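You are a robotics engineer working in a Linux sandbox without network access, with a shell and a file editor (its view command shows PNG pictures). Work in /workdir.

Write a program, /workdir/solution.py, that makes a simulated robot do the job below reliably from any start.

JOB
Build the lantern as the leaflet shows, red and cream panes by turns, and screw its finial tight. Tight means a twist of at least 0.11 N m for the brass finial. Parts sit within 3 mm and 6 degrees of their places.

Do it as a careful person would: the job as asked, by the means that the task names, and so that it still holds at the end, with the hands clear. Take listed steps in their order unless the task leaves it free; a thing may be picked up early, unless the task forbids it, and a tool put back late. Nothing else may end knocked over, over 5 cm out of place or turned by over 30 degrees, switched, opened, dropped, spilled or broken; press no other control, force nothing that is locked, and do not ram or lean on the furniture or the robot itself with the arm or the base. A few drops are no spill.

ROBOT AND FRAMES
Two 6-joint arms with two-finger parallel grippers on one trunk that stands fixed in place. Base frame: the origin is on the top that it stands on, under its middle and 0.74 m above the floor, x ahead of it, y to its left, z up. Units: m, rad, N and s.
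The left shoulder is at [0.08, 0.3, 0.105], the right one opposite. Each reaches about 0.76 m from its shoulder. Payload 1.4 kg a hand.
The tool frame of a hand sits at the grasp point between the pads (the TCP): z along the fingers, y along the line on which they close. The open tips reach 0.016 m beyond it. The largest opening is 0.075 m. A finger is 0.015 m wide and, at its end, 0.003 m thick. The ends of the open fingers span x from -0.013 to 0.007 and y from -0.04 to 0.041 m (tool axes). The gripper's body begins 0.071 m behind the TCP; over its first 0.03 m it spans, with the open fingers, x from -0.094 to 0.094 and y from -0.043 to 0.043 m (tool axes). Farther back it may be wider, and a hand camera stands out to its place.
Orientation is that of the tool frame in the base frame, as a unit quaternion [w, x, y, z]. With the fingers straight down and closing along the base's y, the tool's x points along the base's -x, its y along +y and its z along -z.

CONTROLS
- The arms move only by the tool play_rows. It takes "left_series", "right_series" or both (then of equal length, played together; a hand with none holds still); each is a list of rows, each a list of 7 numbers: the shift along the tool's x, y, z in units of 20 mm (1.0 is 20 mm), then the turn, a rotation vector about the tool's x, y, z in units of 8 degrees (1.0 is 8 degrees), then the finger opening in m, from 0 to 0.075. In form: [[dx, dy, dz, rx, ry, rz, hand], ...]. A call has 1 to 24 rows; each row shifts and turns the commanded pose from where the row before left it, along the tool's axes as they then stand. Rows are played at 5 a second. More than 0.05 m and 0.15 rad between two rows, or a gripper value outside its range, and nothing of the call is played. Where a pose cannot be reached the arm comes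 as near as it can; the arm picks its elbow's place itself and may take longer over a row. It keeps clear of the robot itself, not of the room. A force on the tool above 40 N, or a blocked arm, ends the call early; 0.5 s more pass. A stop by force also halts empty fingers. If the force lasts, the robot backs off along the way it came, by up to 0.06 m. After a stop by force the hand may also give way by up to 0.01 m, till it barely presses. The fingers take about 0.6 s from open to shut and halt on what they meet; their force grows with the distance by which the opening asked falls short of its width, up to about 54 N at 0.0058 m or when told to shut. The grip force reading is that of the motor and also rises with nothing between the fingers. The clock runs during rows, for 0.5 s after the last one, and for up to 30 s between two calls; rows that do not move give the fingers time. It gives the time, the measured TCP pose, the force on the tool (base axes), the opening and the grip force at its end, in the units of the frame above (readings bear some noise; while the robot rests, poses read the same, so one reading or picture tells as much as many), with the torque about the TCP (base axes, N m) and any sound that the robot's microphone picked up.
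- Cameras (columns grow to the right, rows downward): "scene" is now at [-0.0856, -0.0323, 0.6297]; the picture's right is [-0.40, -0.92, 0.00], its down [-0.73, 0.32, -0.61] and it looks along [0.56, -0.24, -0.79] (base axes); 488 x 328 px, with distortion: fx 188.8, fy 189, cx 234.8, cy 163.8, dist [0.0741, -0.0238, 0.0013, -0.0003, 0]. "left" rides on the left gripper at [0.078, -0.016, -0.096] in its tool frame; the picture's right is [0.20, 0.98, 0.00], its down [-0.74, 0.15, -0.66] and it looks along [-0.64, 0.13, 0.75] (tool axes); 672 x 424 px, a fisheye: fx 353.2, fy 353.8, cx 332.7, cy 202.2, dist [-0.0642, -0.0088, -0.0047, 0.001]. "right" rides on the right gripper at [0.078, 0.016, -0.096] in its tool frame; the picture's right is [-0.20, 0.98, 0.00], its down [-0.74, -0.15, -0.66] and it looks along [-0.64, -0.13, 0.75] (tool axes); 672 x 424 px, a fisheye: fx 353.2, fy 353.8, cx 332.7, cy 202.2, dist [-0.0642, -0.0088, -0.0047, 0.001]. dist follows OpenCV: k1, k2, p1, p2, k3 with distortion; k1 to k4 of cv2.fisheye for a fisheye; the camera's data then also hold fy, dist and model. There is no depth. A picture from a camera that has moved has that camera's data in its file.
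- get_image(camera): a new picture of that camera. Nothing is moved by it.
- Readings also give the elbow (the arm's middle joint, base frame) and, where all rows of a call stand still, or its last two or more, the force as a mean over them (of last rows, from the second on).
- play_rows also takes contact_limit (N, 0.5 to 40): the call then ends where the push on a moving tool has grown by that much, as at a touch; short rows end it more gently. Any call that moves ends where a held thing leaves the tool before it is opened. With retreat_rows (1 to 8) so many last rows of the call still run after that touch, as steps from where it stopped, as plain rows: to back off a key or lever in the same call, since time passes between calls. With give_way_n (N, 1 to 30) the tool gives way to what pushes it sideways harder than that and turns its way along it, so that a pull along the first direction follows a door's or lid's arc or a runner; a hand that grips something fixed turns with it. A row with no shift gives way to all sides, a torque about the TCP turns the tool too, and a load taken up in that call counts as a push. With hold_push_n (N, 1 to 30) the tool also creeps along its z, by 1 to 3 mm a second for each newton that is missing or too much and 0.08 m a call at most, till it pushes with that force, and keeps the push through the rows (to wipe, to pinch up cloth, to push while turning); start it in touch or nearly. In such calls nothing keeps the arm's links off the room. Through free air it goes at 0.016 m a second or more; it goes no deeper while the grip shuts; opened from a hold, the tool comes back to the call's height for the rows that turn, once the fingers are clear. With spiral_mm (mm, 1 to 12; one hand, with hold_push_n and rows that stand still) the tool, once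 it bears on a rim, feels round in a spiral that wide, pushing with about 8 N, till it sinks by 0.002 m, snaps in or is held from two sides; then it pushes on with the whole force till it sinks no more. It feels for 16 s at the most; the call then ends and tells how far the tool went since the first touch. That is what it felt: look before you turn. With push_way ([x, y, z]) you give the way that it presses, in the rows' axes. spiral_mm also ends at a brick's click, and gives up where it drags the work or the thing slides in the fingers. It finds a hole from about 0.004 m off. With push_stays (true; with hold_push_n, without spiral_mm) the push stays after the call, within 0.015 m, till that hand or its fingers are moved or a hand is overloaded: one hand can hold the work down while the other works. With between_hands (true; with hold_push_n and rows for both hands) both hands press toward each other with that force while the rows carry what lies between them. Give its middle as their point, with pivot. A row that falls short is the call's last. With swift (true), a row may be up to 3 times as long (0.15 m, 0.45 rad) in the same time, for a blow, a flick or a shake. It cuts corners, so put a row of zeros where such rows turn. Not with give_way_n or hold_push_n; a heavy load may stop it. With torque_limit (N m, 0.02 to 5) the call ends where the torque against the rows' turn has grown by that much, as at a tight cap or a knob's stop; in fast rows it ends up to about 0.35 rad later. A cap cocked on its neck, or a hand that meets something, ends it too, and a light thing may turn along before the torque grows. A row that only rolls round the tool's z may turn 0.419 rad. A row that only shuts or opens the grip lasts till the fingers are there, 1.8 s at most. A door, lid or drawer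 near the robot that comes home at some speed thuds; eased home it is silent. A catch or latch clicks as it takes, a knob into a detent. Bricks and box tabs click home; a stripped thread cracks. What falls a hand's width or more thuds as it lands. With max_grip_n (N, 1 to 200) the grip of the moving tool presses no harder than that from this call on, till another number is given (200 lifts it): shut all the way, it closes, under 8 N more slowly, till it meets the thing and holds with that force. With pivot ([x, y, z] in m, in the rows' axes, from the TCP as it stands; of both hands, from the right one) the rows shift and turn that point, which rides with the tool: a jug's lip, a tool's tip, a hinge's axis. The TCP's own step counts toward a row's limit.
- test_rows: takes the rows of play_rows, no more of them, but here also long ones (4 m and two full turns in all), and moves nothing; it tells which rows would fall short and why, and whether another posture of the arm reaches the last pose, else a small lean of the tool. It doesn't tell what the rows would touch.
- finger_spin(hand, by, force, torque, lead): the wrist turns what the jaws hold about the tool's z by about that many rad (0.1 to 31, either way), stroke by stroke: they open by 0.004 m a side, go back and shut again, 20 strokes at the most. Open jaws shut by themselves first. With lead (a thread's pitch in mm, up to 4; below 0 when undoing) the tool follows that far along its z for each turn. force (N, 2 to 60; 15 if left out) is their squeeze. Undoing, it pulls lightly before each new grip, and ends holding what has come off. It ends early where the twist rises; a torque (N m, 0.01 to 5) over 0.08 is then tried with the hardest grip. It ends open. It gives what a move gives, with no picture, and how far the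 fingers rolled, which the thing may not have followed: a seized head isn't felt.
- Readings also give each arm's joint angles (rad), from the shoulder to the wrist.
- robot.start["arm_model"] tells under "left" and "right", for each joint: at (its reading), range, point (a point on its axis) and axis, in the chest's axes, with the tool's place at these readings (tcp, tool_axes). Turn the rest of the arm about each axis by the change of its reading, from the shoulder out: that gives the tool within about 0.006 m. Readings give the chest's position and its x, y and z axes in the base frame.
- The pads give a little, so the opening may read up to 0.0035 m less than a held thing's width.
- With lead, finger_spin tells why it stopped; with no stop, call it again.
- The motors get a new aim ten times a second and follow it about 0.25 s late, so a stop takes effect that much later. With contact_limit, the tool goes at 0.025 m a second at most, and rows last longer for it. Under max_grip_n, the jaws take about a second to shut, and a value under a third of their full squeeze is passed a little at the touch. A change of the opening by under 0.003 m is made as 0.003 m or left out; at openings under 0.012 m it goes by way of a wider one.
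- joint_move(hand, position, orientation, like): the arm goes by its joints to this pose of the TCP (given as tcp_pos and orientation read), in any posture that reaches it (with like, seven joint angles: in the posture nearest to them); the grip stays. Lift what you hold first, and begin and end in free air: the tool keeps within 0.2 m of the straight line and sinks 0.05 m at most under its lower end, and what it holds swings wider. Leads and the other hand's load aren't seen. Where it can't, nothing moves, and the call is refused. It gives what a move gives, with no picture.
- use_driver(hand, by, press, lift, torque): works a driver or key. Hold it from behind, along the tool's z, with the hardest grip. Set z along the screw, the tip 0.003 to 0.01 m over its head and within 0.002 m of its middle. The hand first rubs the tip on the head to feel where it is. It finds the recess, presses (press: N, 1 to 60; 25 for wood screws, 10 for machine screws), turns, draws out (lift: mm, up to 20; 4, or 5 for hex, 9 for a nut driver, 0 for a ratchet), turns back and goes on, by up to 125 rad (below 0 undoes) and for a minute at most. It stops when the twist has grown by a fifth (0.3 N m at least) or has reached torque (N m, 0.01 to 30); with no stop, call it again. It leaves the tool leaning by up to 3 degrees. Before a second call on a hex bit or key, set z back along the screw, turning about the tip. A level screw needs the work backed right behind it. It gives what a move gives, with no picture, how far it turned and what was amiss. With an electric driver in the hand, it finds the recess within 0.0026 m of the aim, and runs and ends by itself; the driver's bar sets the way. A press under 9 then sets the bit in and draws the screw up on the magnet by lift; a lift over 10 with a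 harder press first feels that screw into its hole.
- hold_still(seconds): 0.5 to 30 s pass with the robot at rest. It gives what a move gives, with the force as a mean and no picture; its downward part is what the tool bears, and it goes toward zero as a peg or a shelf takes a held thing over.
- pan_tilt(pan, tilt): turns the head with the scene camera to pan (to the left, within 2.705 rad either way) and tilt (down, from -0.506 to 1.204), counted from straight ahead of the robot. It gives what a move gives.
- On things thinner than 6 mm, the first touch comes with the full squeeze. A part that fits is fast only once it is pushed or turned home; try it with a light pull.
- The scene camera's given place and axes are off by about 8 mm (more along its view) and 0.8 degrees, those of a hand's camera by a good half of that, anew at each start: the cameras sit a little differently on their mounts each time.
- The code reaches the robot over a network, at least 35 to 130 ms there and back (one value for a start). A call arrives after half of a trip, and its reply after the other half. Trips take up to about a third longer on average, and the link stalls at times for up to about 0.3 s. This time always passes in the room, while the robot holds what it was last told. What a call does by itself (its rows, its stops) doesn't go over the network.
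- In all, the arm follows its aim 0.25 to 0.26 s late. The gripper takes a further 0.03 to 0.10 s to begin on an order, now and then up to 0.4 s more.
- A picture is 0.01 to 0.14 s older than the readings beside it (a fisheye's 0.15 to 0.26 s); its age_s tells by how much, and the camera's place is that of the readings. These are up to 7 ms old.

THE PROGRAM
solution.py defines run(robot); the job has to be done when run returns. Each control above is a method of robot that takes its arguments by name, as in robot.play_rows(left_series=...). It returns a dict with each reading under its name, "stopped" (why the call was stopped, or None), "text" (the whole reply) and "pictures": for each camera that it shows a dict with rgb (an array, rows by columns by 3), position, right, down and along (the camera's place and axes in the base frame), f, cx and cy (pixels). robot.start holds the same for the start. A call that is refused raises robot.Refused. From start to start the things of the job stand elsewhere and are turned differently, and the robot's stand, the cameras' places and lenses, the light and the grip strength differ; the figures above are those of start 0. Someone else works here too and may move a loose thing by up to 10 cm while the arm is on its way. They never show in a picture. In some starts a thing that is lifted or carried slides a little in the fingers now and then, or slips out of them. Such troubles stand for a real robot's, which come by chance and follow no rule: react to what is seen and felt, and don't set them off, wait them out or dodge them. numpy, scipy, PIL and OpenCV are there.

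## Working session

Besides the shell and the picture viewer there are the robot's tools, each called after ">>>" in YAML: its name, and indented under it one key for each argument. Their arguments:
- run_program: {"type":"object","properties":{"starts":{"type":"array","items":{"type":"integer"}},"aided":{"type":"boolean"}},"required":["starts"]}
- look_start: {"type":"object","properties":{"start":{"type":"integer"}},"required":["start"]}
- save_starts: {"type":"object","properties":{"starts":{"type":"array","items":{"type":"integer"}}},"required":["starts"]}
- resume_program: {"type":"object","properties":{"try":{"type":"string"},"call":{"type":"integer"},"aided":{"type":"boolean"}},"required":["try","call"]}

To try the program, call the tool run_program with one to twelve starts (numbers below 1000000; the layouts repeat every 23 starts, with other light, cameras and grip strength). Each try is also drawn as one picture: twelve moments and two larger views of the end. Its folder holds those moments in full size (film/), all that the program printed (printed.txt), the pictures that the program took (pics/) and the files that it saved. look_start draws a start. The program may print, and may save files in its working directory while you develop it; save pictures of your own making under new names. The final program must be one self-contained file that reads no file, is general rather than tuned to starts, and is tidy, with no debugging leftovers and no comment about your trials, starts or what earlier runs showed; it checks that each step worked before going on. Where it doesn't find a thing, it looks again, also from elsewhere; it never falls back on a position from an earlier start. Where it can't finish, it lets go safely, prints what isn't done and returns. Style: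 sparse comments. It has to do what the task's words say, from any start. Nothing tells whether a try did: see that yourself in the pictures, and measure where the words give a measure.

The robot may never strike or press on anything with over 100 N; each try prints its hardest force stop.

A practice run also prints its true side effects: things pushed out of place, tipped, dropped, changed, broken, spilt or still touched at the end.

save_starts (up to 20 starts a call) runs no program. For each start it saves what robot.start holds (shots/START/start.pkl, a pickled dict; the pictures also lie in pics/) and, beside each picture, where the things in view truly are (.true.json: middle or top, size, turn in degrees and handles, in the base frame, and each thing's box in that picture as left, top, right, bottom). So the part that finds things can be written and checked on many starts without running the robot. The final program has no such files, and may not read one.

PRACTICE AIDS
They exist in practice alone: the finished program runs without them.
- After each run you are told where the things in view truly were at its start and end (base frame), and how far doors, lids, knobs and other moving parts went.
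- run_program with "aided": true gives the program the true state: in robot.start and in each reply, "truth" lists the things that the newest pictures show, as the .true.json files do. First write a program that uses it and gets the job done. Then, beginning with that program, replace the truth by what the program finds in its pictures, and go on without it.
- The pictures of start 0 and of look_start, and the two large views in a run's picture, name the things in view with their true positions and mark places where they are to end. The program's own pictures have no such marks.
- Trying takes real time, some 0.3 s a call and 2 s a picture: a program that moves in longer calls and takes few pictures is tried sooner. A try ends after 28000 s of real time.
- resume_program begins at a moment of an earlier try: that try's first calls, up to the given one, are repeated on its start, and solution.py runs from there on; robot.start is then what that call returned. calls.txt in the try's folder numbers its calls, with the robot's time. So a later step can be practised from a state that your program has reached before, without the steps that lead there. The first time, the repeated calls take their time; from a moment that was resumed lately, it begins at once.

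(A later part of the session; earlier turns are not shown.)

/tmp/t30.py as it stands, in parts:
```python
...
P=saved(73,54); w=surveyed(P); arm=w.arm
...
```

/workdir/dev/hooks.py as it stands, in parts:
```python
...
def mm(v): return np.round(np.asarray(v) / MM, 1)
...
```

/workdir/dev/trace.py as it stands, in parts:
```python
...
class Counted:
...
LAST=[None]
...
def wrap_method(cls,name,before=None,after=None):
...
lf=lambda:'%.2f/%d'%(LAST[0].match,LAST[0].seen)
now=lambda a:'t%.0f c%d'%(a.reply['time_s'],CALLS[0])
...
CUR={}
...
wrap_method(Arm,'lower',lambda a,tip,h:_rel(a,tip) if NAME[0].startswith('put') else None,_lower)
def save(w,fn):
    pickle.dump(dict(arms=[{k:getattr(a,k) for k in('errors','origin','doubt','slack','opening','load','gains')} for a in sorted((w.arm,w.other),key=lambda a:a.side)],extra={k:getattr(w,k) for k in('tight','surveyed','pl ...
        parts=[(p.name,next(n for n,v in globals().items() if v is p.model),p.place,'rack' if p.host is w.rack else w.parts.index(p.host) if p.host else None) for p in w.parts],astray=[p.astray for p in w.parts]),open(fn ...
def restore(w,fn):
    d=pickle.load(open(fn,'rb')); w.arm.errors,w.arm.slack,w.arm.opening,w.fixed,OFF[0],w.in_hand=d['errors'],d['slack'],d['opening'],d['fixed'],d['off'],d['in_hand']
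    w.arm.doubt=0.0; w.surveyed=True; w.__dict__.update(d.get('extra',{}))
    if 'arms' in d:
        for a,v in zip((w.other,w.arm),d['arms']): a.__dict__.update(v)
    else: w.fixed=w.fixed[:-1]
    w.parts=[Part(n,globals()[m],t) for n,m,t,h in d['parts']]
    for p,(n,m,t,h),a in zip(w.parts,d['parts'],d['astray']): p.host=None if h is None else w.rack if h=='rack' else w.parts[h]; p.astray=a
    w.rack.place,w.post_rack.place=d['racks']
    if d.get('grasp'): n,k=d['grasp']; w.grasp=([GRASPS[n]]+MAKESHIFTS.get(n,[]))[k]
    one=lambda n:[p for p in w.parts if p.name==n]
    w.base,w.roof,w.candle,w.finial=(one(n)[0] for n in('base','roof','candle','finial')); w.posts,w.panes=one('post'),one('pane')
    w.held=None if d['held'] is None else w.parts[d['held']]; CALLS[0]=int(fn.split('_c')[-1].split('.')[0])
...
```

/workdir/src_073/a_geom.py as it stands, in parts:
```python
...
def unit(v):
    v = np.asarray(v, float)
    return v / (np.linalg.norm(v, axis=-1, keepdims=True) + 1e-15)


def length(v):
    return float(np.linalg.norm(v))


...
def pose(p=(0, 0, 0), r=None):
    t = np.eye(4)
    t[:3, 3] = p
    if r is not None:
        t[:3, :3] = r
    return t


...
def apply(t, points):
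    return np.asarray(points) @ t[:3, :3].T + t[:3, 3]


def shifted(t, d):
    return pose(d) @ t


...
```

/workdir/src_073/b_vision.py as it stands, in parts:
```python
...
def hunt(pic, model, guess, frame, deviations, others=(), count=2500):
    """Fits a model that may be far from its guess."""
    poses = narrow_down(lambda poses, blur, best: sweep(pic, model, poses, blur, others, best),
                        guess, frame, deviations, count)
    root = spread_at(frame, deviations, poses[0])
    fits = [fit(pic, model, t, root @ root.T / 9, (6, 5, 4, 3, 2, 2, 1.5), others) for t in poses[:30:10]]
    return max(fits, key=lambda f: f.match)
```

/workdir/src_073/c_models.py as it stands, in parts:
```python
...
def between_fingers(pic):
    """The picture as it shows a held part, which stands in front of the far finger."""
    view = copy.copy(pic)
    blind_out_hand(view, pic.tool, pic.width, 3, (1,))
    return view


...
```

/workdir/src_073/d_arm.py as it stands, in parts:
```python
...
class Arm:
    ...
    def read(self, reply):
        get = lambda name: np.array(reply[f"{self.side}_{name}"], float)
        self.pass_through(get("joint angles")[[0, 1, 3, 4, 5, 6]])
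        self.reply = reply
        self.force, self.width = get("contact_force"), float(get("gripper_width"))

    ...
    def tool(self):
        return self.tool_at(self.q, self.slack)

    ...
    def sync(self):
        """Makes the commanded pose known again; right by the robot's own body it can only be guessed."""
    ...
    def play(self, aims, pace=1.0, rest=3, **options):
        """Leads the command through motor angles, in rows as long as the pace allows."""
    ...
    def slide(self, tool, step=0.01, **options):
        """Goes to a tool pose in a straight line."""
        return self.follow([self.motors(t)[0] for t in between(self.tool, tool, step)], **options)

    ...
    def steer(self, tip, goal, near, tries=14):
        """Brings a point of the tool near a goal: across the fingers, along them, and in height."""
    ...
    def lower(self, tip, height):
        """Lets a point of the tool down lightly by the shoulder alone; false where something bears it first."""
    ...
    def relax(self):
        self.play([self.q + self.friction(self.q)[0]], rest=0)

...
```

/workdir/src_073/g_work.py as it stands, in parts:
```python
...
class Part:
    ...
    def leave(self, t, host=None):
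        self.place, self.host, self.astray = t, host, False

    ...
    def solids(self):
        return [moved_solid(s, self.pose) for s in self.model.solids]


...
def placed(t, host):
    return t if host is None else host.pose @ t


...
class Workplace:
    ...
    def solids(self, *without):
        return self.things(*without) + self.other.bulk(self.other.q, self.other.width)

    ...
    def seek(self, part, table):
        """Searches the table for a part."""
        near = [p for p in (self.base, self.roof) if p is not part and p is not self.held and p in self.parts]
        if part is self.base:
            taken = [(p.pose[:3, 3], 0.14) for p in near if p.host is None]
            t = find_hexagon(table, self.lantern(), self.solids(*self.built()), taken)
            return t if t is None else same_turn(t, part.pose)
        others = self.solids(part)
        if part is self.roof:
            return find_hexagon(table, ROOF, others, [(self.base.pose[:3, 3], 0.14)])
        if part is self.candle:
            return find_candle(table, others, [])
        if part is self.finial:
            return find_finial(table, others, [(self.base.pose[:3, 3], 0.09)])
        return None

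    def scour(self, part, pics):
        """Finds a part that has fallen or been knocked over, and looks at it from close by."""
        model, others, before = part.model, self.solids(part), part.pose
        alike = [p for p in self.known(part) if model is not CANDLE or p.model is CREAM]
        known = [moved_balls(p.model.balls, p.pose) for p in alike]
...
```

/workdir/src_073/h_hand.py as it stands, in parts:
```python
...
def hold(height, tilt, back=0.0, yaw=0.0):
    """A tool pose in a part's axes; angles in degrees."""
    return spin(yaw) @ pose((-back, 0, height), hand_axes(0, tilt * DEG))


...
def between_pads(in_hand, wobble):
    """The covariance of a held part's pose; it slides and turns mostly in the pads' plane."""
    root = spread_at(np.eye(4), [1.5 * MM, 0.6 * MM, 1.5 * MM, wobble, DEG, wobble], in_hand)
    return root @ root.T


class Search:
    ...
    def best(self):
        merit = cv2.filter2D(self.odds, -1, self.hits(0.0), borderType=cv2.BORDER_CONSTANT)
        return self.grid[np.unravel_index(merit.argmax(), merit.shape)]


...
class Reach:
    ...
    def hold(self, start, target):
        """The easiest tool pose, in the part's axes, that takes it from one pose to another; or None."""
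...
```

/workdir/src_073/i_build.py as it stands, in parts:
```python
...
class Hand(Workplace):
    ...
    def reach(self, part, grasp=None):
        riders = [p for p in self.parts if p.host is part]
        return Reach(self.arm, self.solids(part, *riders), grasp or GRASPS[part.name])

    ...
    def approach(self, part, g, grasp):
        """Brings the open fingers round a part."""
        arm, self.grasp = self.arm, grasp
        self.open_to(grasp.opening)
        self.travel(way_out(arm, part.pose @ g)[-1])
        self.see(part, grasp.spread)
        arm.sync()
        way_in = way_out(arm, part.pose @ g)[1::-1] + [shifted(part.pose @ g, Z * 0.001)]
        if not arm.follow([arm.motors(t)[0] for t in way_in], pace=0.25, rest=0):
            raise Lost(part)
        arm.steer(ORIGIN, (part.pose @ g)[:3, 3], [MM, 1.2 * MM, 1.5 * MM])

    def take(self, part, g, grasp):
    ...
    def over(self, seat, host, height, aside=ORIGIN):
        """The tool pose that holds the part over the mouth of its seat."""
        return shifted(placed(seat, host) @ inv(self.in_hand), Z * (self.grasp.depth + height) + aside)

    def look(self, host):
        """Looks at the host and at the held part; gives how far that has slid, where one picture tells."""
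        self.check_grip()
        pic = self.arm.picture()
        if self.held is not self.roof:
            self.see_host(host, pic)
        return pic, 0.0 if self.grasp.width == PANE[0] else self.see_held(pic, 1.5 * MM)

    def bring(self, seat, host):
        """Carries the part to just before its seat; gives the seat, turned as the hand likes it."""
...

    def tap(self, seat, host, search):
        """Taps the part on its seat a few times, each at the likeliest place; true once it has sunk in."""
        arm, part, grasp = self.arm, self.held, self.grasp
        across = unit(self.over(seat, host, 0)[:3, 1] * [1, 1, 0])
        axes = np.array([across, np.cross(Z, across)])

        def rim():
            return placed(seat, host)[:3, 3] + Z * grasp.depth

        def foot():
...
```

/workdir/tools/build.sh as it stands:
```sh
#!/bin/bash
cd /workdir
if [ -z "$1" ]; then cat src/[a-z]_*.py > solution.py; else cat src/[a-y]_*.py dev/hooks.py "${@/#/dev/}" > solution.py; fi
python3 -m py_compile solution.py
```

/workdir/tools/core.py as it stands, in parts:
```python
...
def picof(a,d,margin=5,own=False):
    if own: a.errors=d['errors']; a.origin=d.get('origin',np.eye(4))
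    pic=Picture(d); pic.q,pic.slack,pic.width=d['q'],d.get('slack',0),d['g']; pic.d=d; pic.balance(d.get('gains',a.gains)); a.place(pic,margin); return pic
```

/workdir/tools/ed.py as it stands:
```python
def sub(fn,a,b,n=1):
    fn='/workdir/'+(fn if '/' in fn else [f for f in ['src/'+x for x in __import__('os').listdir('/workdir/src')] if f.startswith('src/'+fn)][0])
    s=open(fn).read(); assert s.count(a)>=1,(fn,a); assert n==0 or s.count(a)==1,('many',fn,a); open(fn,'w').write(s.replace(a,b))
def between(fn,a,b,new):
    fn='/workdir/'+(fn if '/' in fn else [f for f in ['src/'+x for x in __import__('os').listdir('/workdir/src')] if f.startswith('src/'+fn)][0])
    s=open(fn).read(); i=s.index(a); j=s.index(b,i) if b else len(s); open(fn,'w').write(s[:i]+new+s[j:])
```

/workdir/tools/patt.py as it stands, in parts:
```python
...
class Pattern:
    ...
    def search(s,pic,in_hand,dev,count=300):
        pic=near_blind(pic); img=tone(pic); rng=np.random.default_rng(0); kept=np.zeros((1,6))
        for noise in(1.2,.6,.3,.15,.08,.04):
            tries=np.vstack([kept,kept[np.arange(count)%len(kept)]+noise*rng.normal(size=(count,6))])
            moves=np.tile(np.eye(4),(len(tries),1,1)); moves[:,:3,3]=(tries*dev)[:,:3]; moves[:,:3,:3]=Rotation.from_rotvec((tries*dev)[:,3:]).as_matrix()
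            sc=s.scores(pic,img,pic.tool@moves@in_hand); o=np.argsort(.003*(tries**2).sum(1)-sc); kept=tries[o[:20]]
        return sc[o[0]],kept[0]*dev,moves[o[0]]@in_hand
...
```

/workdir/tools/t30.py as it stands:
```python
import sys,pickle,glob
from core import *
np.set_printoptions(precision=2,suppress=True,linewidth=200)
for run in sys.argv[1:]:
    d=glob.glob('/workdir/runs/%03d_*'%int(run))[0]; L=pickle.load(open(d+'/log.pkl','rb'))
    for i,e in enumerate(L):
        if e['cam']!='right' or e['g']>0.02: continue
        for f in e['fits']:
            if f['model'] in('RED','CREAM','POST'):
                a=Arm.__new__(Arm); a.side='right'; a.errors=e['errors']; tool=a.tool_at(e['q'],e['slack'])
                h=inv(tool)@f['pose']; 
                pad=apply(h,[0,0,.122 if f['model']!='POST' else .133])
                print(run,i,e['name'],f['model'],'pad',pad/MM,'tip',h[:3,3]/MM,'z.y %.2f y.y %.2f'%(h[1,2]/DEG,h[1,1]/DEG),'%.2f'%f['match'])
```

View /tmp/v5.png

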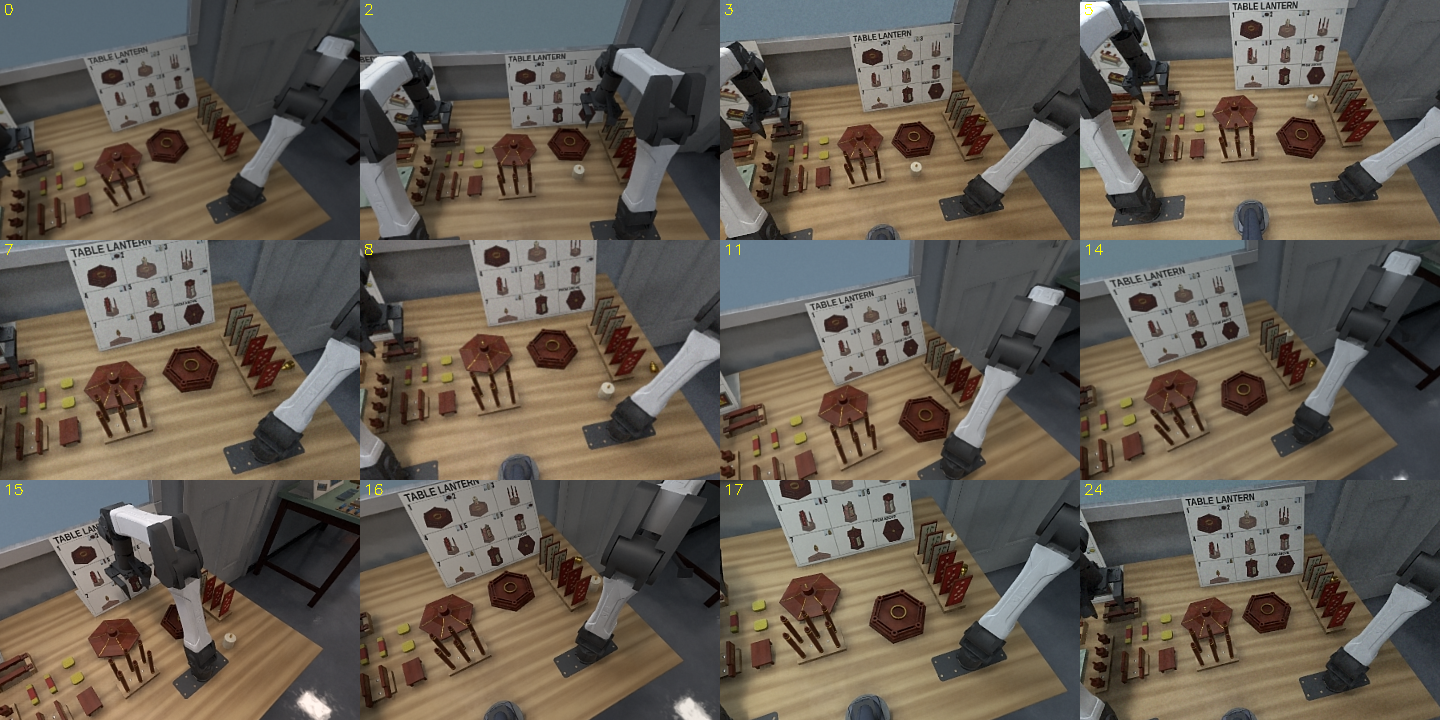

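```bash
cd /workdir; for f in runs/*/trace.txt; do if grep -q "TAKE finial" $f; then echo "== $f"; awk '/TAKE finial/{p=1} /screw_finial/{p=0} p' $f | grep -E "TAKE finial|held|lower|DONE|PUT" | cut -c1-150 | tail -9; fi; done | tail -230
```

```text
== runs/024_start0/trace.txt
TAKE finial [ 346.5 -464.4] tilt 90 h 0.014 t843 c660
  held 2 [-0.3 -0.4  0.4  0.   0.1 -0. ] 0.77/30 used true-est [14.1  1.9 -1.4] tilt 90/90.3
TAKE finial [ 336.4 -452.6] tilt 64 h 0.016 t876 c683
  held 6 [-0.7  0.3 -0.  -0.   0.6  0. ] 0.78/49 used true-est [13.3  1.2 -2. ] tilt 90/90.0
  held 7 [ 0.6  0.3  0.  -0.   0.5  0. ] 0.67/49 used true-est [13.1  0.7 -0.3] tilt 0/1.1
== runs/029_start0/trace.txt
TAKE finial [ 346.5 -464.4] tilt 90 h 0.014 t849 c683
  held 11 [-0.2 -0.5  0.   0.   0.1 -0. ] 0.73/30 used true-est [13.7  1.8 -0.8] tilt 90/90.3
TAKE finial [ 336.6 -451.4] tilt 58 h 0.017 t905 c704
  held 15 [ 0.2  0.2  0.3 -0.   0.2  0. ] 0.56/43 used true-est [13.4  2.  -1. ] tilt 90/88.1
  held 16 [ 0.5  0.3 -0.4  0.   0.2  0. ] 0.55/47 used true-est [12.3 -0.1  0. ] tilt 2/0.7
== runs/033_start0/trace.txt
TAKE finial [ 346.5 -464.4] tilt 90 h 0.014 t849 c683
  held 8 [-0.3 -0.5  0.5  0.1  0.2 -0. ] 0.76/29 used true-est [12.8  1.7 -0.8] tilt 90/91.1
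TAKE finial [ 335.4 -457.7] tilt 52 h 0.017 t936 c703
  held 12 [-0.   0.4  0.1  0.  -0.2  0. ] 0.55/47 used true-est [13.9  0.8 -2.1] tilt 91/89.7
 PUT t957 c714
  held 13 [ 0.5 -0.1 -0.  -0.   0.1 -0. ] 0.78/40 kept true-est [14.1  1.7  0.4] tilt 0/0.5
  lower [0.4 1.3 6.5] -> [-0.1 -2.6  2.3] False F 1.6 t978 c733
  lower [0.3 2.8 7.2] -> [-0.2 -3.1 -0.8] True F -1.0 t986 c742
  DONE  true-est [14.1  0.9  0.3] tilt 2/1.7
== runs/034_start11/trace.txt
TAKE finial [ 225.7 -597. ] tilt 64 h 0.017 t1200 c1050
  held 110 [ 0.3  0.6 -0.  -0.   0.4  0. ] 0.67/49 used true-est [ 1.7  0.3 -0.3] tilt 96/96.3
 PUT t1249 c1061
  held 111 [-0.   0.1  0.  -0.  -0.   0. ] 0.82/49 kept true-est [-0.2  0.5  0.3] tilt 1/0.4
  lower [0.1 1.8 7.3] -> [-0.1 -2.7  1. ] True F 0.3 t1265 c1074
  DONE  true-est [ 0.4  0.4 -0.3] tilt 1/0.7
== runs/034_start3/trace.txt
TAKE finial [ 386.4 -491.6] tilt 52 h 0.017 t773 c628
  held 107 [-0.1  0.2  0.1  0.1 -0.4  0. ] 0.80/35 used true-est [ 1.3  0.4 -1.2] tilt 90/88.9
 PUT t817 c638
  held 108 [-0.3  0.2  0.1  0.  -0.1  0. ] 0.79/33 kept true-est [ 0.8  0.4 -0.5] tilt 0/0.3
  lower [0.3 1.9 8. ] -> [ 0.2 -2.   0.3] True F -0.1 t833 c652
  DONE  true-est [ 1.4  1.2 -0.1] tilt 0/0.1
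== runs/034_start5/trace.txt
TAKE finial [ 410.5 -460.1] tilt 52 h 0.017 t893 c762
  held 108 [-0.4  0.2  0.  -0.  -0.3  0. ] 0.70/33 used true-est [-1.4 -1.2 -2.8] tilt 90/88.7
 PUT t938 c774
  held 109 [ 0.3  0.  -0.  -0.   0.   0. ] 0.76/33 kept true-est [1.8 0.4 0.1] tilt 0/0.6
  lower [0.2 2.  7.6] -> [-0.5 -0.9  0.1] True F -1.5 t958 c792
  DONE  true-est [ 0.7 -0.1 -0.2] tilt 1/1.0
== runs/034_start7/trace.txt
TAKE finial [ 280.9 -508.6] tilt 90 h 0.014 t1070 c955
  held 109 [-0.2 -0.4 -0.2  0.   0.1 -0. ] 0.71/28 used true-est [0.4 1.7 0.3] tilt 90/90.1
TAKE finial [ 286.7 -473.6] tilt 52 h 0.017 t1157 c975
  held 113 [-0.2  0.2 -0.1 -0.   0.   0. ] 0.59/41 used true-est [ 2.3 -0.7 -0.9] tilt 91/89.8
 PUT t1175 c986
  held 114 [ 0.   0.2  0.2  0.  -0.2  0. ] 0.68/41 kept true-est [ 1.4  1.5 -0.4] tilt 0/0.7
  lower [0.2 1.5 7.5] -> [ 0.  -2.3  0.2] True F -0.5 t1195 c1005
  DONE  true-est [ 1.7  0.4 -0.6] tilt 1/0.9
== runs/036_start8/trace.txt
TAKE finial [ 214.  -486.5] tilt 58 h 0.017 t1395 c1003
  held 128 [-1.   0.1  0.2 -0.   1.9  0. ] 0.65/48 used true-est [ 6.4 -6.1 -0.6] tilt 90/89.7
 PUT t1437 c1013
  held 129 [ 0.  -0.   0.2  0.  -0.9  0. ] 0.75/48 kept true-est [ 6.8 -6.6  0. ] tilt 1/0.7
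  held 130 [-0.7 -0.  -0.   0.   0.1 -0. ] 0.67/48 kept true-est [ 6.7 -6.4 -0.4] tilt 1/0.9
  lower [0.1 1.6 7.1] -> [-0.4 -2.7 -0.6] True F 0.5 t1455 c1030
  DONE  true-est [ 8.4 -7.  -0.3] tilt 1/0.6
== runs/040_start14/trace.txt
TAKE finial [ 279.7 -513.7] tilt 90 h 0.014 t1237 c849
  held 156 [ 0.6 -0.   0.6 -0.  -0.1 -0. ] 0.70/27 used true-est [ 0.5  1.  -1.1] tilt 90/89.6
TAKE finial [ 282.1 -527.1] tilt 52 h 0.017 t1326 c869
  held 159 [-0.2  0.3 -0.1  0.  -0.1  0. ] 0.83/30 used true-est [ 1.1  1.2 -2.4] tilt 90/89.2
 PUT t1348 c883
  held 160 [ 0.6 -0.1 -0.1  0.   0.1 -0. ] 0.87/30 kept true-est [ 2.9  0.6 -0.9] tilt 1/0.5
  held 161 [ 0.6 -0.  -0.1  0.   0.1 -0. ] 0.80/30 kept true-est [ 2.   1.1 -1. ] tilt 1/0.5
  lower [-0.1  1.7  6.4] -> [ 0.1 -1.5 -0.1] True F -0.6 t1369 c901
  DONE  true-est [ 2.5  0.9 -0.5] tilt 1/0.6
== runs/040_start24/trace.txt
TAKE finial [ 430.2 -490.3] tilt 64 h 0.017 t1161 c908
  held 138 [-0.2  0.1  1.1 -0.   2.4  0.1] 0.38/50 kept true-est [-2.5 -0.8 -0. ] tilt 90/89.0
 PUT t1208 c919
  held 139 [ 0.2  0.1  0.1 -0.   0.6  0. ] 0.73/51 kept true-est [ 0.4 -1.6  0.7] tilt 0/0.6
  held 140 [ 0.1  0.1  0.1 -0.   0.7  0. ] 0.78/50 kept true-est [ 0.6 -1.4  0.2] tilt 1/1.2
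  lower [0.5 2.1 7.5] -> [ 0.1 -2.   0.3] True F -0.6 t1221 c929
  DONE  true-est [ 1.3 -1.8  0.5] tilt 2/1.3
== runs/040_start27/trace.txt
TAKE finial [ 386.4 -455.3] tilt 52 h 0.017 t1039 c745
  held 127 [-1.7  0.1  0.7  0.1  0.7  0.1] 0.61/33 used true-est [-13.1  -0.3  -1.2] tilt 90/90.0
 PUT t1086 c757
  held 128 [ 0.1  0.1  0.   0.  -0.1  0. ] 0.82/33 kept true-est [-14.   -1.8  -0.3] tilt 1/0.7
  held 129 [-0.2  0.1  0.   0.   0.2  0. ] 0.85/33 kept true-est [-14.   -0.6   0.2] tilt 1/1.3
  lower [0.1 1.3 6.6] -> [-0.7 -1.6  0.5] True F -0.7 t1105 c774
  DONE  true-est [-13.6  -1.5  -0.7] tilt 1/0.4
== runs/040_start3/trace.txt
TAKE finial [ 386.3 -491.6] tilt 52 h 0.017 t841 c623
  held 115 [-1.1  0.2  0.2  0.  -0.   0. ] 0.79/34 used true-est [ 1.1  0.1 -2.9] tilt 90/89.8
 PUT t888 c633
  held 116 [ 0.1  0.1  0.  -0.  -0.   0. ] 0.76/33 kept true-est [ 1.1  0.9 -0.6] tilt 1/0.8
  held 117 [ 0.   0.1  0.  -0.  -0.1  0. ] 0.74/34 kept true-est [ 1.5  1.4 -0.7] tilt 1/0.8
  lower [0.1 1.3 6.3] -> [-0.4 -1.5  0.5] True F -0.7 t910 c654
  DONE  true-est [ 1.3  0.4 -0.1] tilt 1/1.0
== runs/041_start2/trace.txt
  held 144 slid 0.1 [-0. -0. -0.  0.  0.  0.] 0.85/62 kept true-est [-17.4  -7.1  -2.2] tilt 91/90.1
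TAKE finial [ 361.7 -469.6] tilt 52 h 0.017 t1576 c1308
  held 147 slid 2.1 [-0.9  0.1  1.2  0.  -1.8  0.1] 0.66/50 used true-est [-16.8  -8.8  -2.2] tilt 91/87.4
 PUT t1589 c1318
  held 148 slid 1.2 [-0.  0. -0.  0.  0.  0.] 0.66/53 kept true-est [-13.1  -9.4  -1.4] tilt 4/0.2
  held 149 slid 1.4 [-0.  0. -0.  0.  0.  0.] 0.73/52 kept true-est [-13.2  -8.7  -0.6] tilt 4/0.7
  lower [0.2 2.  7.9] -> [ -0.8 -14.9   2.6] False F 2.6 t1610 c1338
  lower [-0.1  3.2  7.7] -> [-0.6 -3.5  1. ] True F 2.1 t1617 c1346
  DONE  true-est [-13.3  -9.   -0.8] tilt 1/0.9
== runs/047_start38/trace.txt
 PUT t1415 c850
  DONE the finial is not where it was no truth
TAKE finial [ 146.5 -600.7] tilt 52 h 0.017 w 25 lean 90 t1452 c868
  held 85 slid 0.7 [ 0.4  0.2 -0.7  0.  -0.4 -0. ] 0.52/50 used true-est [-9.4  5.8 -1. ] tilt 90/88.9
 PUT t1474 c879
  held 86 slid 0.6 [ 0.  0. -0.  0.  0.  0.] 0.57/58 kept true-est [-9.9  4.3  0.3] tilt 0/0.6
  held 87 slid 0.8 [ 0.  0. -0.  0.  0.  0.] 0.55/58 kept true-est [-10.5   4.8  -0.9] tilt 1/0.8
  lower [-0.   1.8  6.5] -> [-0.  -0.7  0.3] True F -0.4 t1490 c889
  DONE  true-est [-9.4  4.1 -1.1] tilt 1/0.4
== runs/049_start46/trace.txt
  held 175 slid 0.3 [ 0.2  0.1 -0.3 -0.   0.  -0. ] 0.53/47 used true-est [13.3  2.3 -1. ] tilt 90/90.6
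  held 176 slid 0.1 [-0. -0.  0.  0.  0.  0.] 0.65/48 kept true-est [11.5  2.2  0.3] tilt 89/90.0
TAKE finial [ 454.6 -206. ] tilt 58 h 0.017 w 25 lean 90 t1431 c868
  held 179 slid 0.8 [-0.5  0.   0.6 -0.  -0.1  0. ] 0.59/49 used true-est [13.5  1.5 -2. ] tilt 90/88.4
 PUT t1457 c880
  held 180 slid 0.8 [0. 0. 0. 0. 0. 0.] 0.74/50 kept true-est [13.7  1.7  0.1] tilt 0/0.5
  held 181 slid 0.6 [0. 0. 0. 0. 0. 0.] 0.62/50 kept true-est [14.3  1.9 -0.5] tilt 3/2.0
  lower [0.1 1.8 6.9] -> [-0.1 -0.8  0.1] True F -0.1 t1479 c899
  DONE  true-est [14.3  1.3  0.2] tilt 1/1.2
== runs/051_start17/trace.txt
  held 130 slid 0.9 [ 0. -0. -0.  0.  0.  0.] 0.66/47 kept true-est [-1.   2.6  0.1] tilt 89/90.1
TAKE finial [ 453.3 -206. ] tilt 64 h 0.017 w 25 lean 90 t1148 c811
  held 133 slid 0.7 [-0.8  0.3  0.1 -0.   0.7  0. ] 0.42/64 used true-est [ 0.3  0.9 -0.5] tilt 90/89.5
 PUT t1168 c822
  held 134 slid 3.1 [ 2.6 -0.2  1.8 -0.  -1.4  0.1] 0.62/64 used true-est [-0.7  0.6  1.1] tilt 2/1.7
  held 135 slid 0.4 [-0.  0. -0.  0.  0.  0.] 0.59/68 kept true-est [-0.8 -0.1 -0.1] tilt 2/1.8
  held 136 slid 0.5 [-0.  0. -0.  0.  0.  0.] 0.58/67 kept true-est [-0.5 -0.1  0.9] tilt 2/2.0
  lower [-0.   1.4  6.8] -> [-0.2 -2.3  0.1] True F -1.2 t1198 c847
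  DONE  true-est [2.2 0.5 0.9] tilt 1/1.5
== runs/054_start55/trace.txt
TAKE finial [ 342.  -576.5] tilt 52 h 0.017 w 25 lean 90 t1267 c789
  held 152 slid 0.3 [-0.1  0.1 -0.2 -0.  -0.1  0. ] 0.61/61 used no truth
 PUT t1312 c800
  held 153 slid 1.2 [-0.  0.  0.  0.  0.  0.] 0.79/52 kept no truth
  held 154 slid 0.9 [-0.  0.  0.  0.  0.  0.] 0.72/61 kept no truth
  lower [-0.4  1.9  5.8] -> [ 0.1 -3.7 -0.7] True F -1.3 t1353 c838
  DONE  no truth
== runs/068_start94/trace.txt
TAKE finial [ 298.3 -458. ] tilt -83 h 0.023 w 40 lean 90 t1260 c804
  held 14 slid 0.2 [-0.2  0.2 -0.1 -0.   0.8  0.1] 0.74/61 used true-est [-16.9  -6.4  -2.3] tilt 90/90.4
  held 16 slid 0.3 [-0. -0.  0.  0.  0.  0.] 0.64/61 kept true-est [-16.8  -6.8  -1. ] tilt 90/90.1
TAKE finial [ 221.9 -458. ] tilt -104 h 0.019 w 40 lean 90 t1298 c830
  held 20 slid 1.4 [ 0.1  1.3  0.2 -0.   0.3  0. ] 0.48/58 used true-est [-16.5  -7.2  -2.8] tilt 90/90.0
  held 22 slid 0.1 [-0. -0. -0.  0.  0.  0.] 0.72/58 kept true-est [-17.   -7.7  -2.7] tilt 90/89.9
TAKE finial [ 153.6 -470.4] tilt 97 h 0.019 w 40 lean 90 t1333 c854
  held 26 slid 0.7 [-0.2  0.6  0.6  0.   0.7 -0. ] 0.48/69 used true-est [-18.4  -4.6  -2.1] tilt 90/90.6
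  held 28 slid 1.0 [ 0. -0.  0.  0.  0.  0.] 0.64/70 kept true-est [-13.3 -10.2   0.2] tilt 89/89.8
== runs/069_start94/trace.txt
TAKE finial [ 423.  -227.8] tilt 90 h 0.014 w 25 lean 90 t1164 c749
  held 2 slid 1.1 [ 0.1  1.1 -0.3 -0.   0.2  0.1] 0.52/60 used true-est [-14.5 -11.1  -1.2] tilt 90/90.1
  held 3 slid 0.2 [ 0. -0. -0.  0.  0.  0.] 0.86/59 kept true-est [-16.5  -8.   -2. ] tilt 90/89.8
TAKE finial [ 293.5 -454.8] tilt 90 h 0.020 w 41 lean 90 t1206 c773
  held 6 slid 1.1 [ 0.   1.1  0.4  0.   0.7 -0.1] 0.48/73 used true-est [-17.8  -6.8  -2.5] tilt 91/90.2
  held 7 slid 0.5 [-0.  0. -0.  0.  0.  0.] 0.67/72 kept true-est [-15.6 -10.2  -0.5] tilt 91/89.7
== runs/070_start94/trace.txt
  held 20 slid 0.5 [-0.3  0.3  0.5  0.   0.5 -0. ] 0.64/72 used true-est [-15.4  -9.2  -0.6] tilt 91/90.4
  held 21 slid 2.2 [ 0.5  0.4  0.3 -0.  -8.2  0. ] 0.45/55 used true-est [-16.8  -8.2  -1.1] tilt 90/85.8
TAKE finial [ 305.5 -475.8] tilt 64 h 0.017 w 25 lean 90 t1369 c877
  held 30 slid 2.0 [ 1.6  0.3 -0.6 -0.1  0.9  0.1] 0.34/64 used true-est [-14.2  -7.4   0.7] tilt 90/91.5
 PUT t1421 c888
  held 31 slid 1.0 [ 0. -0.  0.  0.  0.  0.] 0.64/64 kept true-est [-14.5 -11.1  -0.7] tilt 2/1.0
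  held 32 slid 0.7 [ 0. -0.  0.  0.  0.  0.] 0.61/64 kept true-est [-15.5 -10.    1.8] tilt 1/2.0
  lower [0.2 2.1 8.2] -> [-1.3 -4.7  0.5] True F 0.8 t1458 c917
  DONE  true-est [-12.6  -9.6  -0.5] tilt 1/0.8
== runs/071_start94/trace.txt
TAKE finial [ 423.  -227.8] tilt 64 h 0.017 w 25 lean 90 t1164 c749
  held 2 slid 1.0 [ 0.1  0.9  0.5 -0.   0.7  0. ] 0.53/64 used true-est [-14.3 -10.   -1.4] tilt 91/89.9
 PUT t1176 c759
  held 3 slid 1.1 [-0.  0. -0.  0.  0.  0.] 0.64/64 kept true-est [-11.4  -9.9  -0. ] tilt 0/0.4
  held 4 slid 0.6 [-0.  0. -0.  0.  0.  0.] 0.72/64 kept true-est [-11.5  -9.8  -0.5] tilt 1/0.5
  lower [-0.1  2.1  7.3] -> [-0.4 -6.9  1.4] True F 1.2 t1209 c780
  DONE  true-est [-10.9  -9.7  -0.8] tilt 1/0.8
== runs/072_start94/trace.txt
TAKE finial [ 423.  -227.8] tilt 64 h 0.017 w 25 lean 90 t1164 c749
  held 2 slid 1.0 [-0.1  0.9 -0.4 -0.   0.2  0. ] 0.44/64 used true-est [-13.8  -9.7  -0.7] tilt 91/89.7
 PUT t1176 c759
  held 3 slid 1.0 [ 0. -0.  0.  0.  0.  0.] 0.61/64 kept true-est [-12.2  -9.7  -0.5] tilt 0/0.3
  held 4 slid 1.1 [ 0. -0.  0.  0.  0.  0.] 0.59/64 kept true-est [-11.8  -9.2  -0.3] tilt 1/0.8
  lower [0.  1.1 6. ] -> [-0.1 -2.8  1.1] True F -0.4 t1203 c774
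  DONE  true-est [-12.1  -9.4  -0.3] tilt 1/0.8
```

```bash
cd /workdir; grep -n -A16 "^def between_fingers" src/*.py; cd tools; python3 - <<'EOF'
from ed import *
sub('i_','''    def tap(self, seat, host, search):
''','''    def on_stud(self):
        """Looks whether the held finial has sunk over the stud; on its tip, the arm gives way by nearly as much."""
        self.arm.relax()
        self.arm.play([], rest=2)
        pic = self.look(self.roof)[0]
        spread = between_pads(self.in_hand, 0.2 * DEG)
        f = fit(between_fingers(pic), FINIAL, pic.tool @ self.in_hand, spread, WIDE, self.solids())
        foot = (inv(self.roof.pose) @ f.pose)[:3, 3]
        return foot[2] < STUD_TOP - 0.0015 and length(foot[:2]) < 0.007

    def tap(self, seat, host, search):
''')
sub('i_','''        arm.sync()
        for count in range(5):
            aside = search.best() @ axes
''','''        def goes_home():
            if part is self.finial:
                arm.lower(self.in_hand[:3, 3], rim()[2] - 0.003)
                return self.on_stud()
            arm.slide(self.over(seat, host, -0.001 - grasp.depth, foot() * [1, 1, 0]), step=0.002, pace=0.08, rest=0)
            arm.lower(self.in_hand[:3, 3], rim()[2] - grasp.depth - 0.003)
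            return foot()[2] < -0.55 * grasp.depth

        arm.sync()
        for count in range(5):
            aside = search.best() @ axes
''')
sub('i_','''                if part is self.finial:
                    return True
                home = self.over(seat, host, -0.001 - grasp.depth, foot() * [1, 1, 0])
                arm.slide(home, step=0.002, pace=0.08, rest=0)
                arm.lower(self.in_hand[:3, 3], rim()[2] - grasp.depth - 0.003)
                if foot()[2] < -0.55 * grasp.depth:
                    return True
''','''                if goes_home():
                    return True
''')
EOF
cd ..; diff src src_073; cat dev/fin.py | head -30
```

```text
src/c_models.py:81:def between_fingers(pic):
src/c_models.py-82-    """The picture as it shows a held part, which stands in front of the far finger."""
src/c_models.py-83-    view = copy.copy(pic)
src/c_models.py-84-    blind_out_hand(view, pic.tool, pic.width, 3, (1,))
src/c_models.py-85-    return view
src/c_models.py-86-
src/c_models.py-87-
src/c_models.py-88-def blind_out(pic, balls, margin=3):
src/c_models.py-89-    uv = pic.project(balls[:, :3])
src/c_models.py-90-    reach = pic.f[0] * balls[:, 3] / np.linalg.norm(balls[:, :3] - pic.pose[:3, 3], axis=1) + margin
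src/c_models.py-91-    points = (uv[:, None] + reach[:, None, None] * corners(1.0, 8)).reshape(-1, 2)
src/c_models.py-92-    cv2.fillConvexPoly(pic.blind, cv2.convexHull(np.rint(points).astype(np.int32)), 1)
src/c_models.py-93-
src/c_models.py-94-
src/c_models.py-95-def make_fingers(opening):
src/c_models.py-96-    m = Model()
src/c_models.py-97-    for s in (-1, 1):
diff src/i_build.py src_073/i_build.py
253,262d252
<     def on_stud(self):
<         """Looks whether the held finial has sunk over the stud; on its tip, the arm gives way by nearly as much."""
<         self.arm.relax()
<         self.arm.play([], rest=2)
<         pic = self.look(self.roof)[0]
<         spread = between_pads(self.in_hand, 0.2 * DEG)
<         f = fit(between_fingers(pic), FINIAL, pic.tool @ self.in_hand, spread, WIDE, self.solids())
<         foot = (inv(self.roof.pose) @ f.pose)[:3, 3]
<         return foot[2] < STUD_TOP - 0.0015 and length(foot[:2]) < 0.007
< 
279,286d268
<         def goes_home():
<             if part is self.finial:
<                 arm.lower(self.in_hand[:3, 3], rim()[2] - 0.003)
<                 return self.on_stud()
<             arm.slide(self.over(seat, host, -0.001 - grasp.depth, foot() * [1, 1, 0]), step=0.002, pace=0.08, rest=0)
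<             arm.lower(self.in_hand[:3, 3], rim()[2] - grasp.depth - 0.003)
<             return foot()[2] < -0.55 * grasp.depth
< 
304c286,291
<                 if goes_home():
---
>                 if part is self.finial:
>                     return True
>                 home = self.over(seat, host, -0.001 - grasp.depth, foot() * [1, 1, 0])
>                 arm.slide(home, step=0.002, pace=0.08, rest=0)
>                 arm.lower(self.in_hand[:3, 3], rim()[2] - grasp.depth - 0.003)
>                 if foot()[2] < -0.55 * grasp.depth:
def ftruth(w):
    u=[t for t in w.arm.truth or [] if t['name']=='brass finial']; r=[t for t in w.arm.truth or [] if t['name']=='lantern roof']
    return [(t['centre'],t['yaw'],t['tilt']) for t in u+r]
def rd(w,tag,top):
    a=w.arm; t=a.tool@w.in_hand
    lag=(a.aim-a.q-a.friction(a.q)[0])/DEG if a.aim is not None else np.zeros(6)
    say(tag,mm(t[:3,3]-top),'lean %.1f yaw %.1f'%(lean(t)/DEG,wrap(heading(a.tool[:3,2])-bearing_from('right',top))/DEG),'lag',lag.round(1),'F',a.force,'T',a.torque,a.width,now(a),a.reply['stopped'] or '')
def offs(robot):
    T=scene(robot) or []; b=[t for t in T if t['name']=='lantern base']
    if not b: return 'no base'
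    b=b[0]; B=flat(*b['centre'][:2],b['yaw']*DEG); out=['base %s %s'%(b['centre'][:2],b['yaw'])]
    for t in T:
        for n,pl,h in(('post',socket_place,.073),('pane',slot_place,.066)):
            if t['name'].endswith(n) and 'model' not in t['name']:
                d=[apply(inv(B@pl(k)),t['centre'])-Z*h for k in range(6)]; k=np.argmin([length(x) for x in d]); out.append('%s%d %s %s'%(n[:2],k,(d[k]/MM).round().astype(int),t['tilt']))
        if t['name']=='lantern roof': out.append('roof %s yaw %.0f tilt %s'%((apply(inv(B),t['centre'])/MM).round(),wrap((t['yaw']-b['yaw'])*DEG,60*DEG)/DEG,t['tilt']))
    return ' | '.join(out)
def pinch(w,k,roll,back=0,depth=.010):
    return w.roof.pose@spin(30+60*k)@pose((BASE_R*np.cos(30*DEG)+.016-depth+back,0,.016),hand_axes(np.pi,90*DEG))@spin(roll)
```

```bash
cd /workdir; cat > /tmp/t33.py <<'EOF'
import sys; sys.path.insert(0,'/tmp')
from t30 import *
import pickle
src=open('/workdir/dev/trace.py').read()
i=src.index('def save(w,fn)'); j=src.index('def restore(w,fn)')
OFF=[np.zeros(3)]
exec(src[i:j])
d=P[905]; d['g']=.0235; pic=picof(arm,d,4); t=pic.tool
f=hunt(between_fingers(pic),FINIAL,t@inv(g0),t,np.r_[4*MM,3*MM,4*MM,3*DEG,5*DEG,3*DEG])
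r=hunt(pic,ROOF,w.roof.pose,w.roof.pose,np.r_[4*MM,4*MM,3*MM,1*DEG,1*DEG,2*DEG])
w.roof.leave(inv(w.base.pose)@r.pose,w.base)
w.held=w.finial; w.in_hand=inv(t)@f.pose; w.grasp=GRASPS['finial']; w.planned_hold=g0
arm.opening=0; w.other.opening=0; w.other.doubt=0; arm.slack=np.zeros(6)
save(w,'/workdir/dev/s54_c882.pkl')
EOF
python3 /tmp/t33.py; cat > dev/p29.py <<'EOF'
def probe(robot):
    robot=Counted(robot); w=Job(robot); restore(w,'/workdir/dev/s54_c882.pkl'); arm=w.arm
    w.left_holds=w.roof; grasp=GRASPS['finial']; part=w.finial; seat=pose(Z*(HUB_TOP+THREAD))
    def rel():
        u={t['name']:t for t in arm.truth or []}
        if 'brass finial' not in u or 'lantern roof' not in u: return None
        return mm(np.array(u['brass finial']['centre'])-u['lantern roof']['centre']-Z*.0445),u['brass finial']['tilt']
    def told(w,b,r):
        print('  on_stud',r,'foot',mm((inv(w.roof.pose)@LAST[0].pose)[:3,3]-Z*HUB_TOP),lf(),'true',rel(),now(arm))
    wrap_method(Hand,'on_stud',None,told)
    try:
        CUR.update(w=w,seat=seat,part=part,host=w.roof)
        w.on_stud(); arm.sync(); arm.slide(shifted(arm.tool,Z*.006),pace=.15,rest=0)
        w.put(seat,w.roof); print('put',rel(),now(arm))
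        for tilt,off in ((34,(0,.0035)),(46,(.003,0)),(58,(0,-.0035)),(40,(0,.003))):
            g=hold(.017,tilt,.008); part.leave(part.pose)
            turn=w.reach(part).turn(part.pose,g)[1]
            if turn is None: print('no hold',tilt); part.leave(seat,w.roof); continue
            w.take(part,turn@g,grasp); print('tilt',tilt,'taken',rel())
            s=w.bring(seat,w.roof); rim=placed(s,w.roof)[:3,3]+Z*grasp.depth
            across=unit(arm.tool[:3,1]*[1,1,0]); aside=np.array(off)@np.array([across,np.cross(Z,across)])
            arm.sync(); arm.slide(w.over(s,w.roof,.006,aside),pace=.15,rest=0)
            arm.steer(w.in_hand[:3,3],rim+aside+.0035*arm.arc(rim),np.r_[.45*MM,.45*MM,1.6*MM])
            print('  lowered',arm.lower(w.in_hand[:3,3],rim[2]-.003),mm(apply(arm.tool,w.in_hand[:3,3])-rim))
            w.on_stud(); arm.slide(shifted(arm.tool,Z*.007),pace=.15,rest=0)
            w.put(seat,w.roof); print('put',rel(),now(arm))
    except Exception as e:
        print('ERROR',repr(e)); print(traceback.format_exc())
EOF
tools/build.sh trace.py fin.py p29.py
```

```text
0.44878048780487806 [ 0.3078 -0.1897  0.0021]
```

>>> resume_program:
  try: "073_start54"
  call: 882
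  aided: true

```text
start 54: the program ran to its end; ended at 1513 s after 253 calls; force stops 0; side effects: ln roof is still touched; picture: runs/075_start54/film.png
truly, at the start (base frame, m): lantern base middle [0.386, -0.192, 0.016], turned 71.0 degrees; electric candle middle [0.177, -0.303, 0.033], turned 80.0 degrees; lantern post middle [0.207, 0.069, 0.075], turned -90.0 degrees; red silk pane middle [0.227, -0.382, 0.069], turned -90.0 degrees; lantern post middle [0.207, 0.023, 0.075], turned -90.0 degrees; cream silk pane middle [0.362, -0.382, 0.069], turned -90.0 degrees; lantern post middle [0.207, -0.023, 0.075], turned -90.0 degrees; red silk pane middle [0.272, -0.382, 0.069], turned -90.0 degrees; lantern post middle [0.253, 0.069, 0.075], turned -90.0 degrees; cream silk pane middle [0.41, -0.382, 0.069], turned -90.0 degrees; lantern post middle [0.253, 0.023, 0.075], turned -90.0 degrees; red silk pane middle [0.317, -0.382, 0.069], turned -90.0 degrees; lantern post middle [0.253, -0.023, 0.075], turned -90.0 degrees; cream silk pane middle [0.452, -0.382, 0.069], turned -90.0 degrees; lantern roof middle [0.414, 0.037, 0.034], turned 11.0 degrees; brass finial middle [0.237, -0.494, 0.012], turned -103.0 degrees
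truly, at the end (base frame, m): lantern base middle [0.317, -0.196, 0.016], turned 83.0 degrees; electric candle middle [0.316, -0.197, 0.051], turned 86.0 degrees; lantern post middle [0.31, -0.268, 0.092], turned -158.0 degrees; red silk pane middle [0.255, -0.189, 0.084], turned 83.0 degrees; lantern post middle [0.377, -0.238, 0.092], turned -152.0 degrees; cream silk pane middle [0.279, -0.246, 0.084], turned -37.0 degrees; red silk pane middle [0.342, -0.253, 0.084], turned 24.0 degrees; lantern post middle [0.252, -0.225, 0.092], turned -131.0 degrees; cream silk pane middle [0.291, -0.139, 0.084], turned 24.0 degrees; lantern post middle [0.26, -0.153, 0.092], turned -130.0 degrees; lantern post middle [0.326, -0.125, 0.092], turned -129.0 degrees; cream silk pane middle [0.378, -0.203, 0.084], turned 83.0 degrees; lantern roof middle [0.321, -0.196, 0.188], turned -36.0 degrees; brass finial middle [0.322, -0.197, 0.239], turned -134.0 degrees; model table middle [0.25, 0.168, 0.012], turned -90.0 degrees; model cushion middle [0.415, 0.168, 0.007], turned -90.0 degrees
  on_stud False foot [ 4.4 -5.8 10. ] 0.67/48 true (array([ 5. ,  2. , 10.5]), 1) t1276 c886
  on_stud True foot [ 0.1 -0.6  6.5] 0.62/47 true (array([ 0. , -1. ,  6.5]), 1) t1295 c909
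put (array([ 1. , -1. ,  6.5]), 1) t1301 c914
tilt 34 taken (array([ 1. ,  0. , 11.5]), 1)
  lowered False [-1.8 -0.8 -0.8]
  on_stud False foot [-0.8  2.6 10.2] 0.57/44 true (array([-2. , -1. , 10.5]), 2) t1327 c938
  on_stud True foot [-0.8  0.9  6.2] 0.50/44 true (array([ 1. , -1. ,  6.5]), 1) t1342 c957
put (array([ 0. , -1. ,  6.5]), 1) t1349 c962
tilt 46 taken (array([1. , 0. , 5.5]), 1)
  lowered False [ 5.7  5.8 -1.5]
  on_stud False foot [ 3.7 -0.1 10. ] 0.67/42 true (array([ 2. ,  3. , 10.5]), 1) t1378 c991
  on_stud True foot [-0.3  1.   6.4] 0.57/42 true (array([ 1. , -1. ,  5.5]), 1) t1397 c1015
put (array([ 1. , -1. ,  5.5]), 1) t1403 c1020
tilt 58 taken (array([ 1. , -1. ,  5.5]), 1)
  lowered True [ 7.8  3.  -3.1]
  on_stud True foot [ 1.3 -2.8  7.4] 0.57/40 true (array([2. , 0. , 7.5]), 5) t1433 c1047
  on_stud True foot [-0.8  1.6  6.5] 0.68/44 true (array([ 1. , -1. ,  5.5]), 1) t1454 c1073
put (array([ 1. , -1. ,  6.5]), 1) t1460 c1078
tilt 40 taken (array([ 0. ,  0. , 10.5]), 1)
  lowered False [ 2.   1.  -0.8]
  on_stud False foot [-0.5  1.  10.4] 0.61/41 true (array([ 0. , -1. , 10.5]), 3) t1493 c1112
  on_stud True foot [-0.4  0.6  6.6] 0.61/41 true (array([ 1. , -1. ,  5.5]), 1) t1507 c1130
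put (array([ 1. , -1. ,  6.5]), 1) t1513 c1135
```

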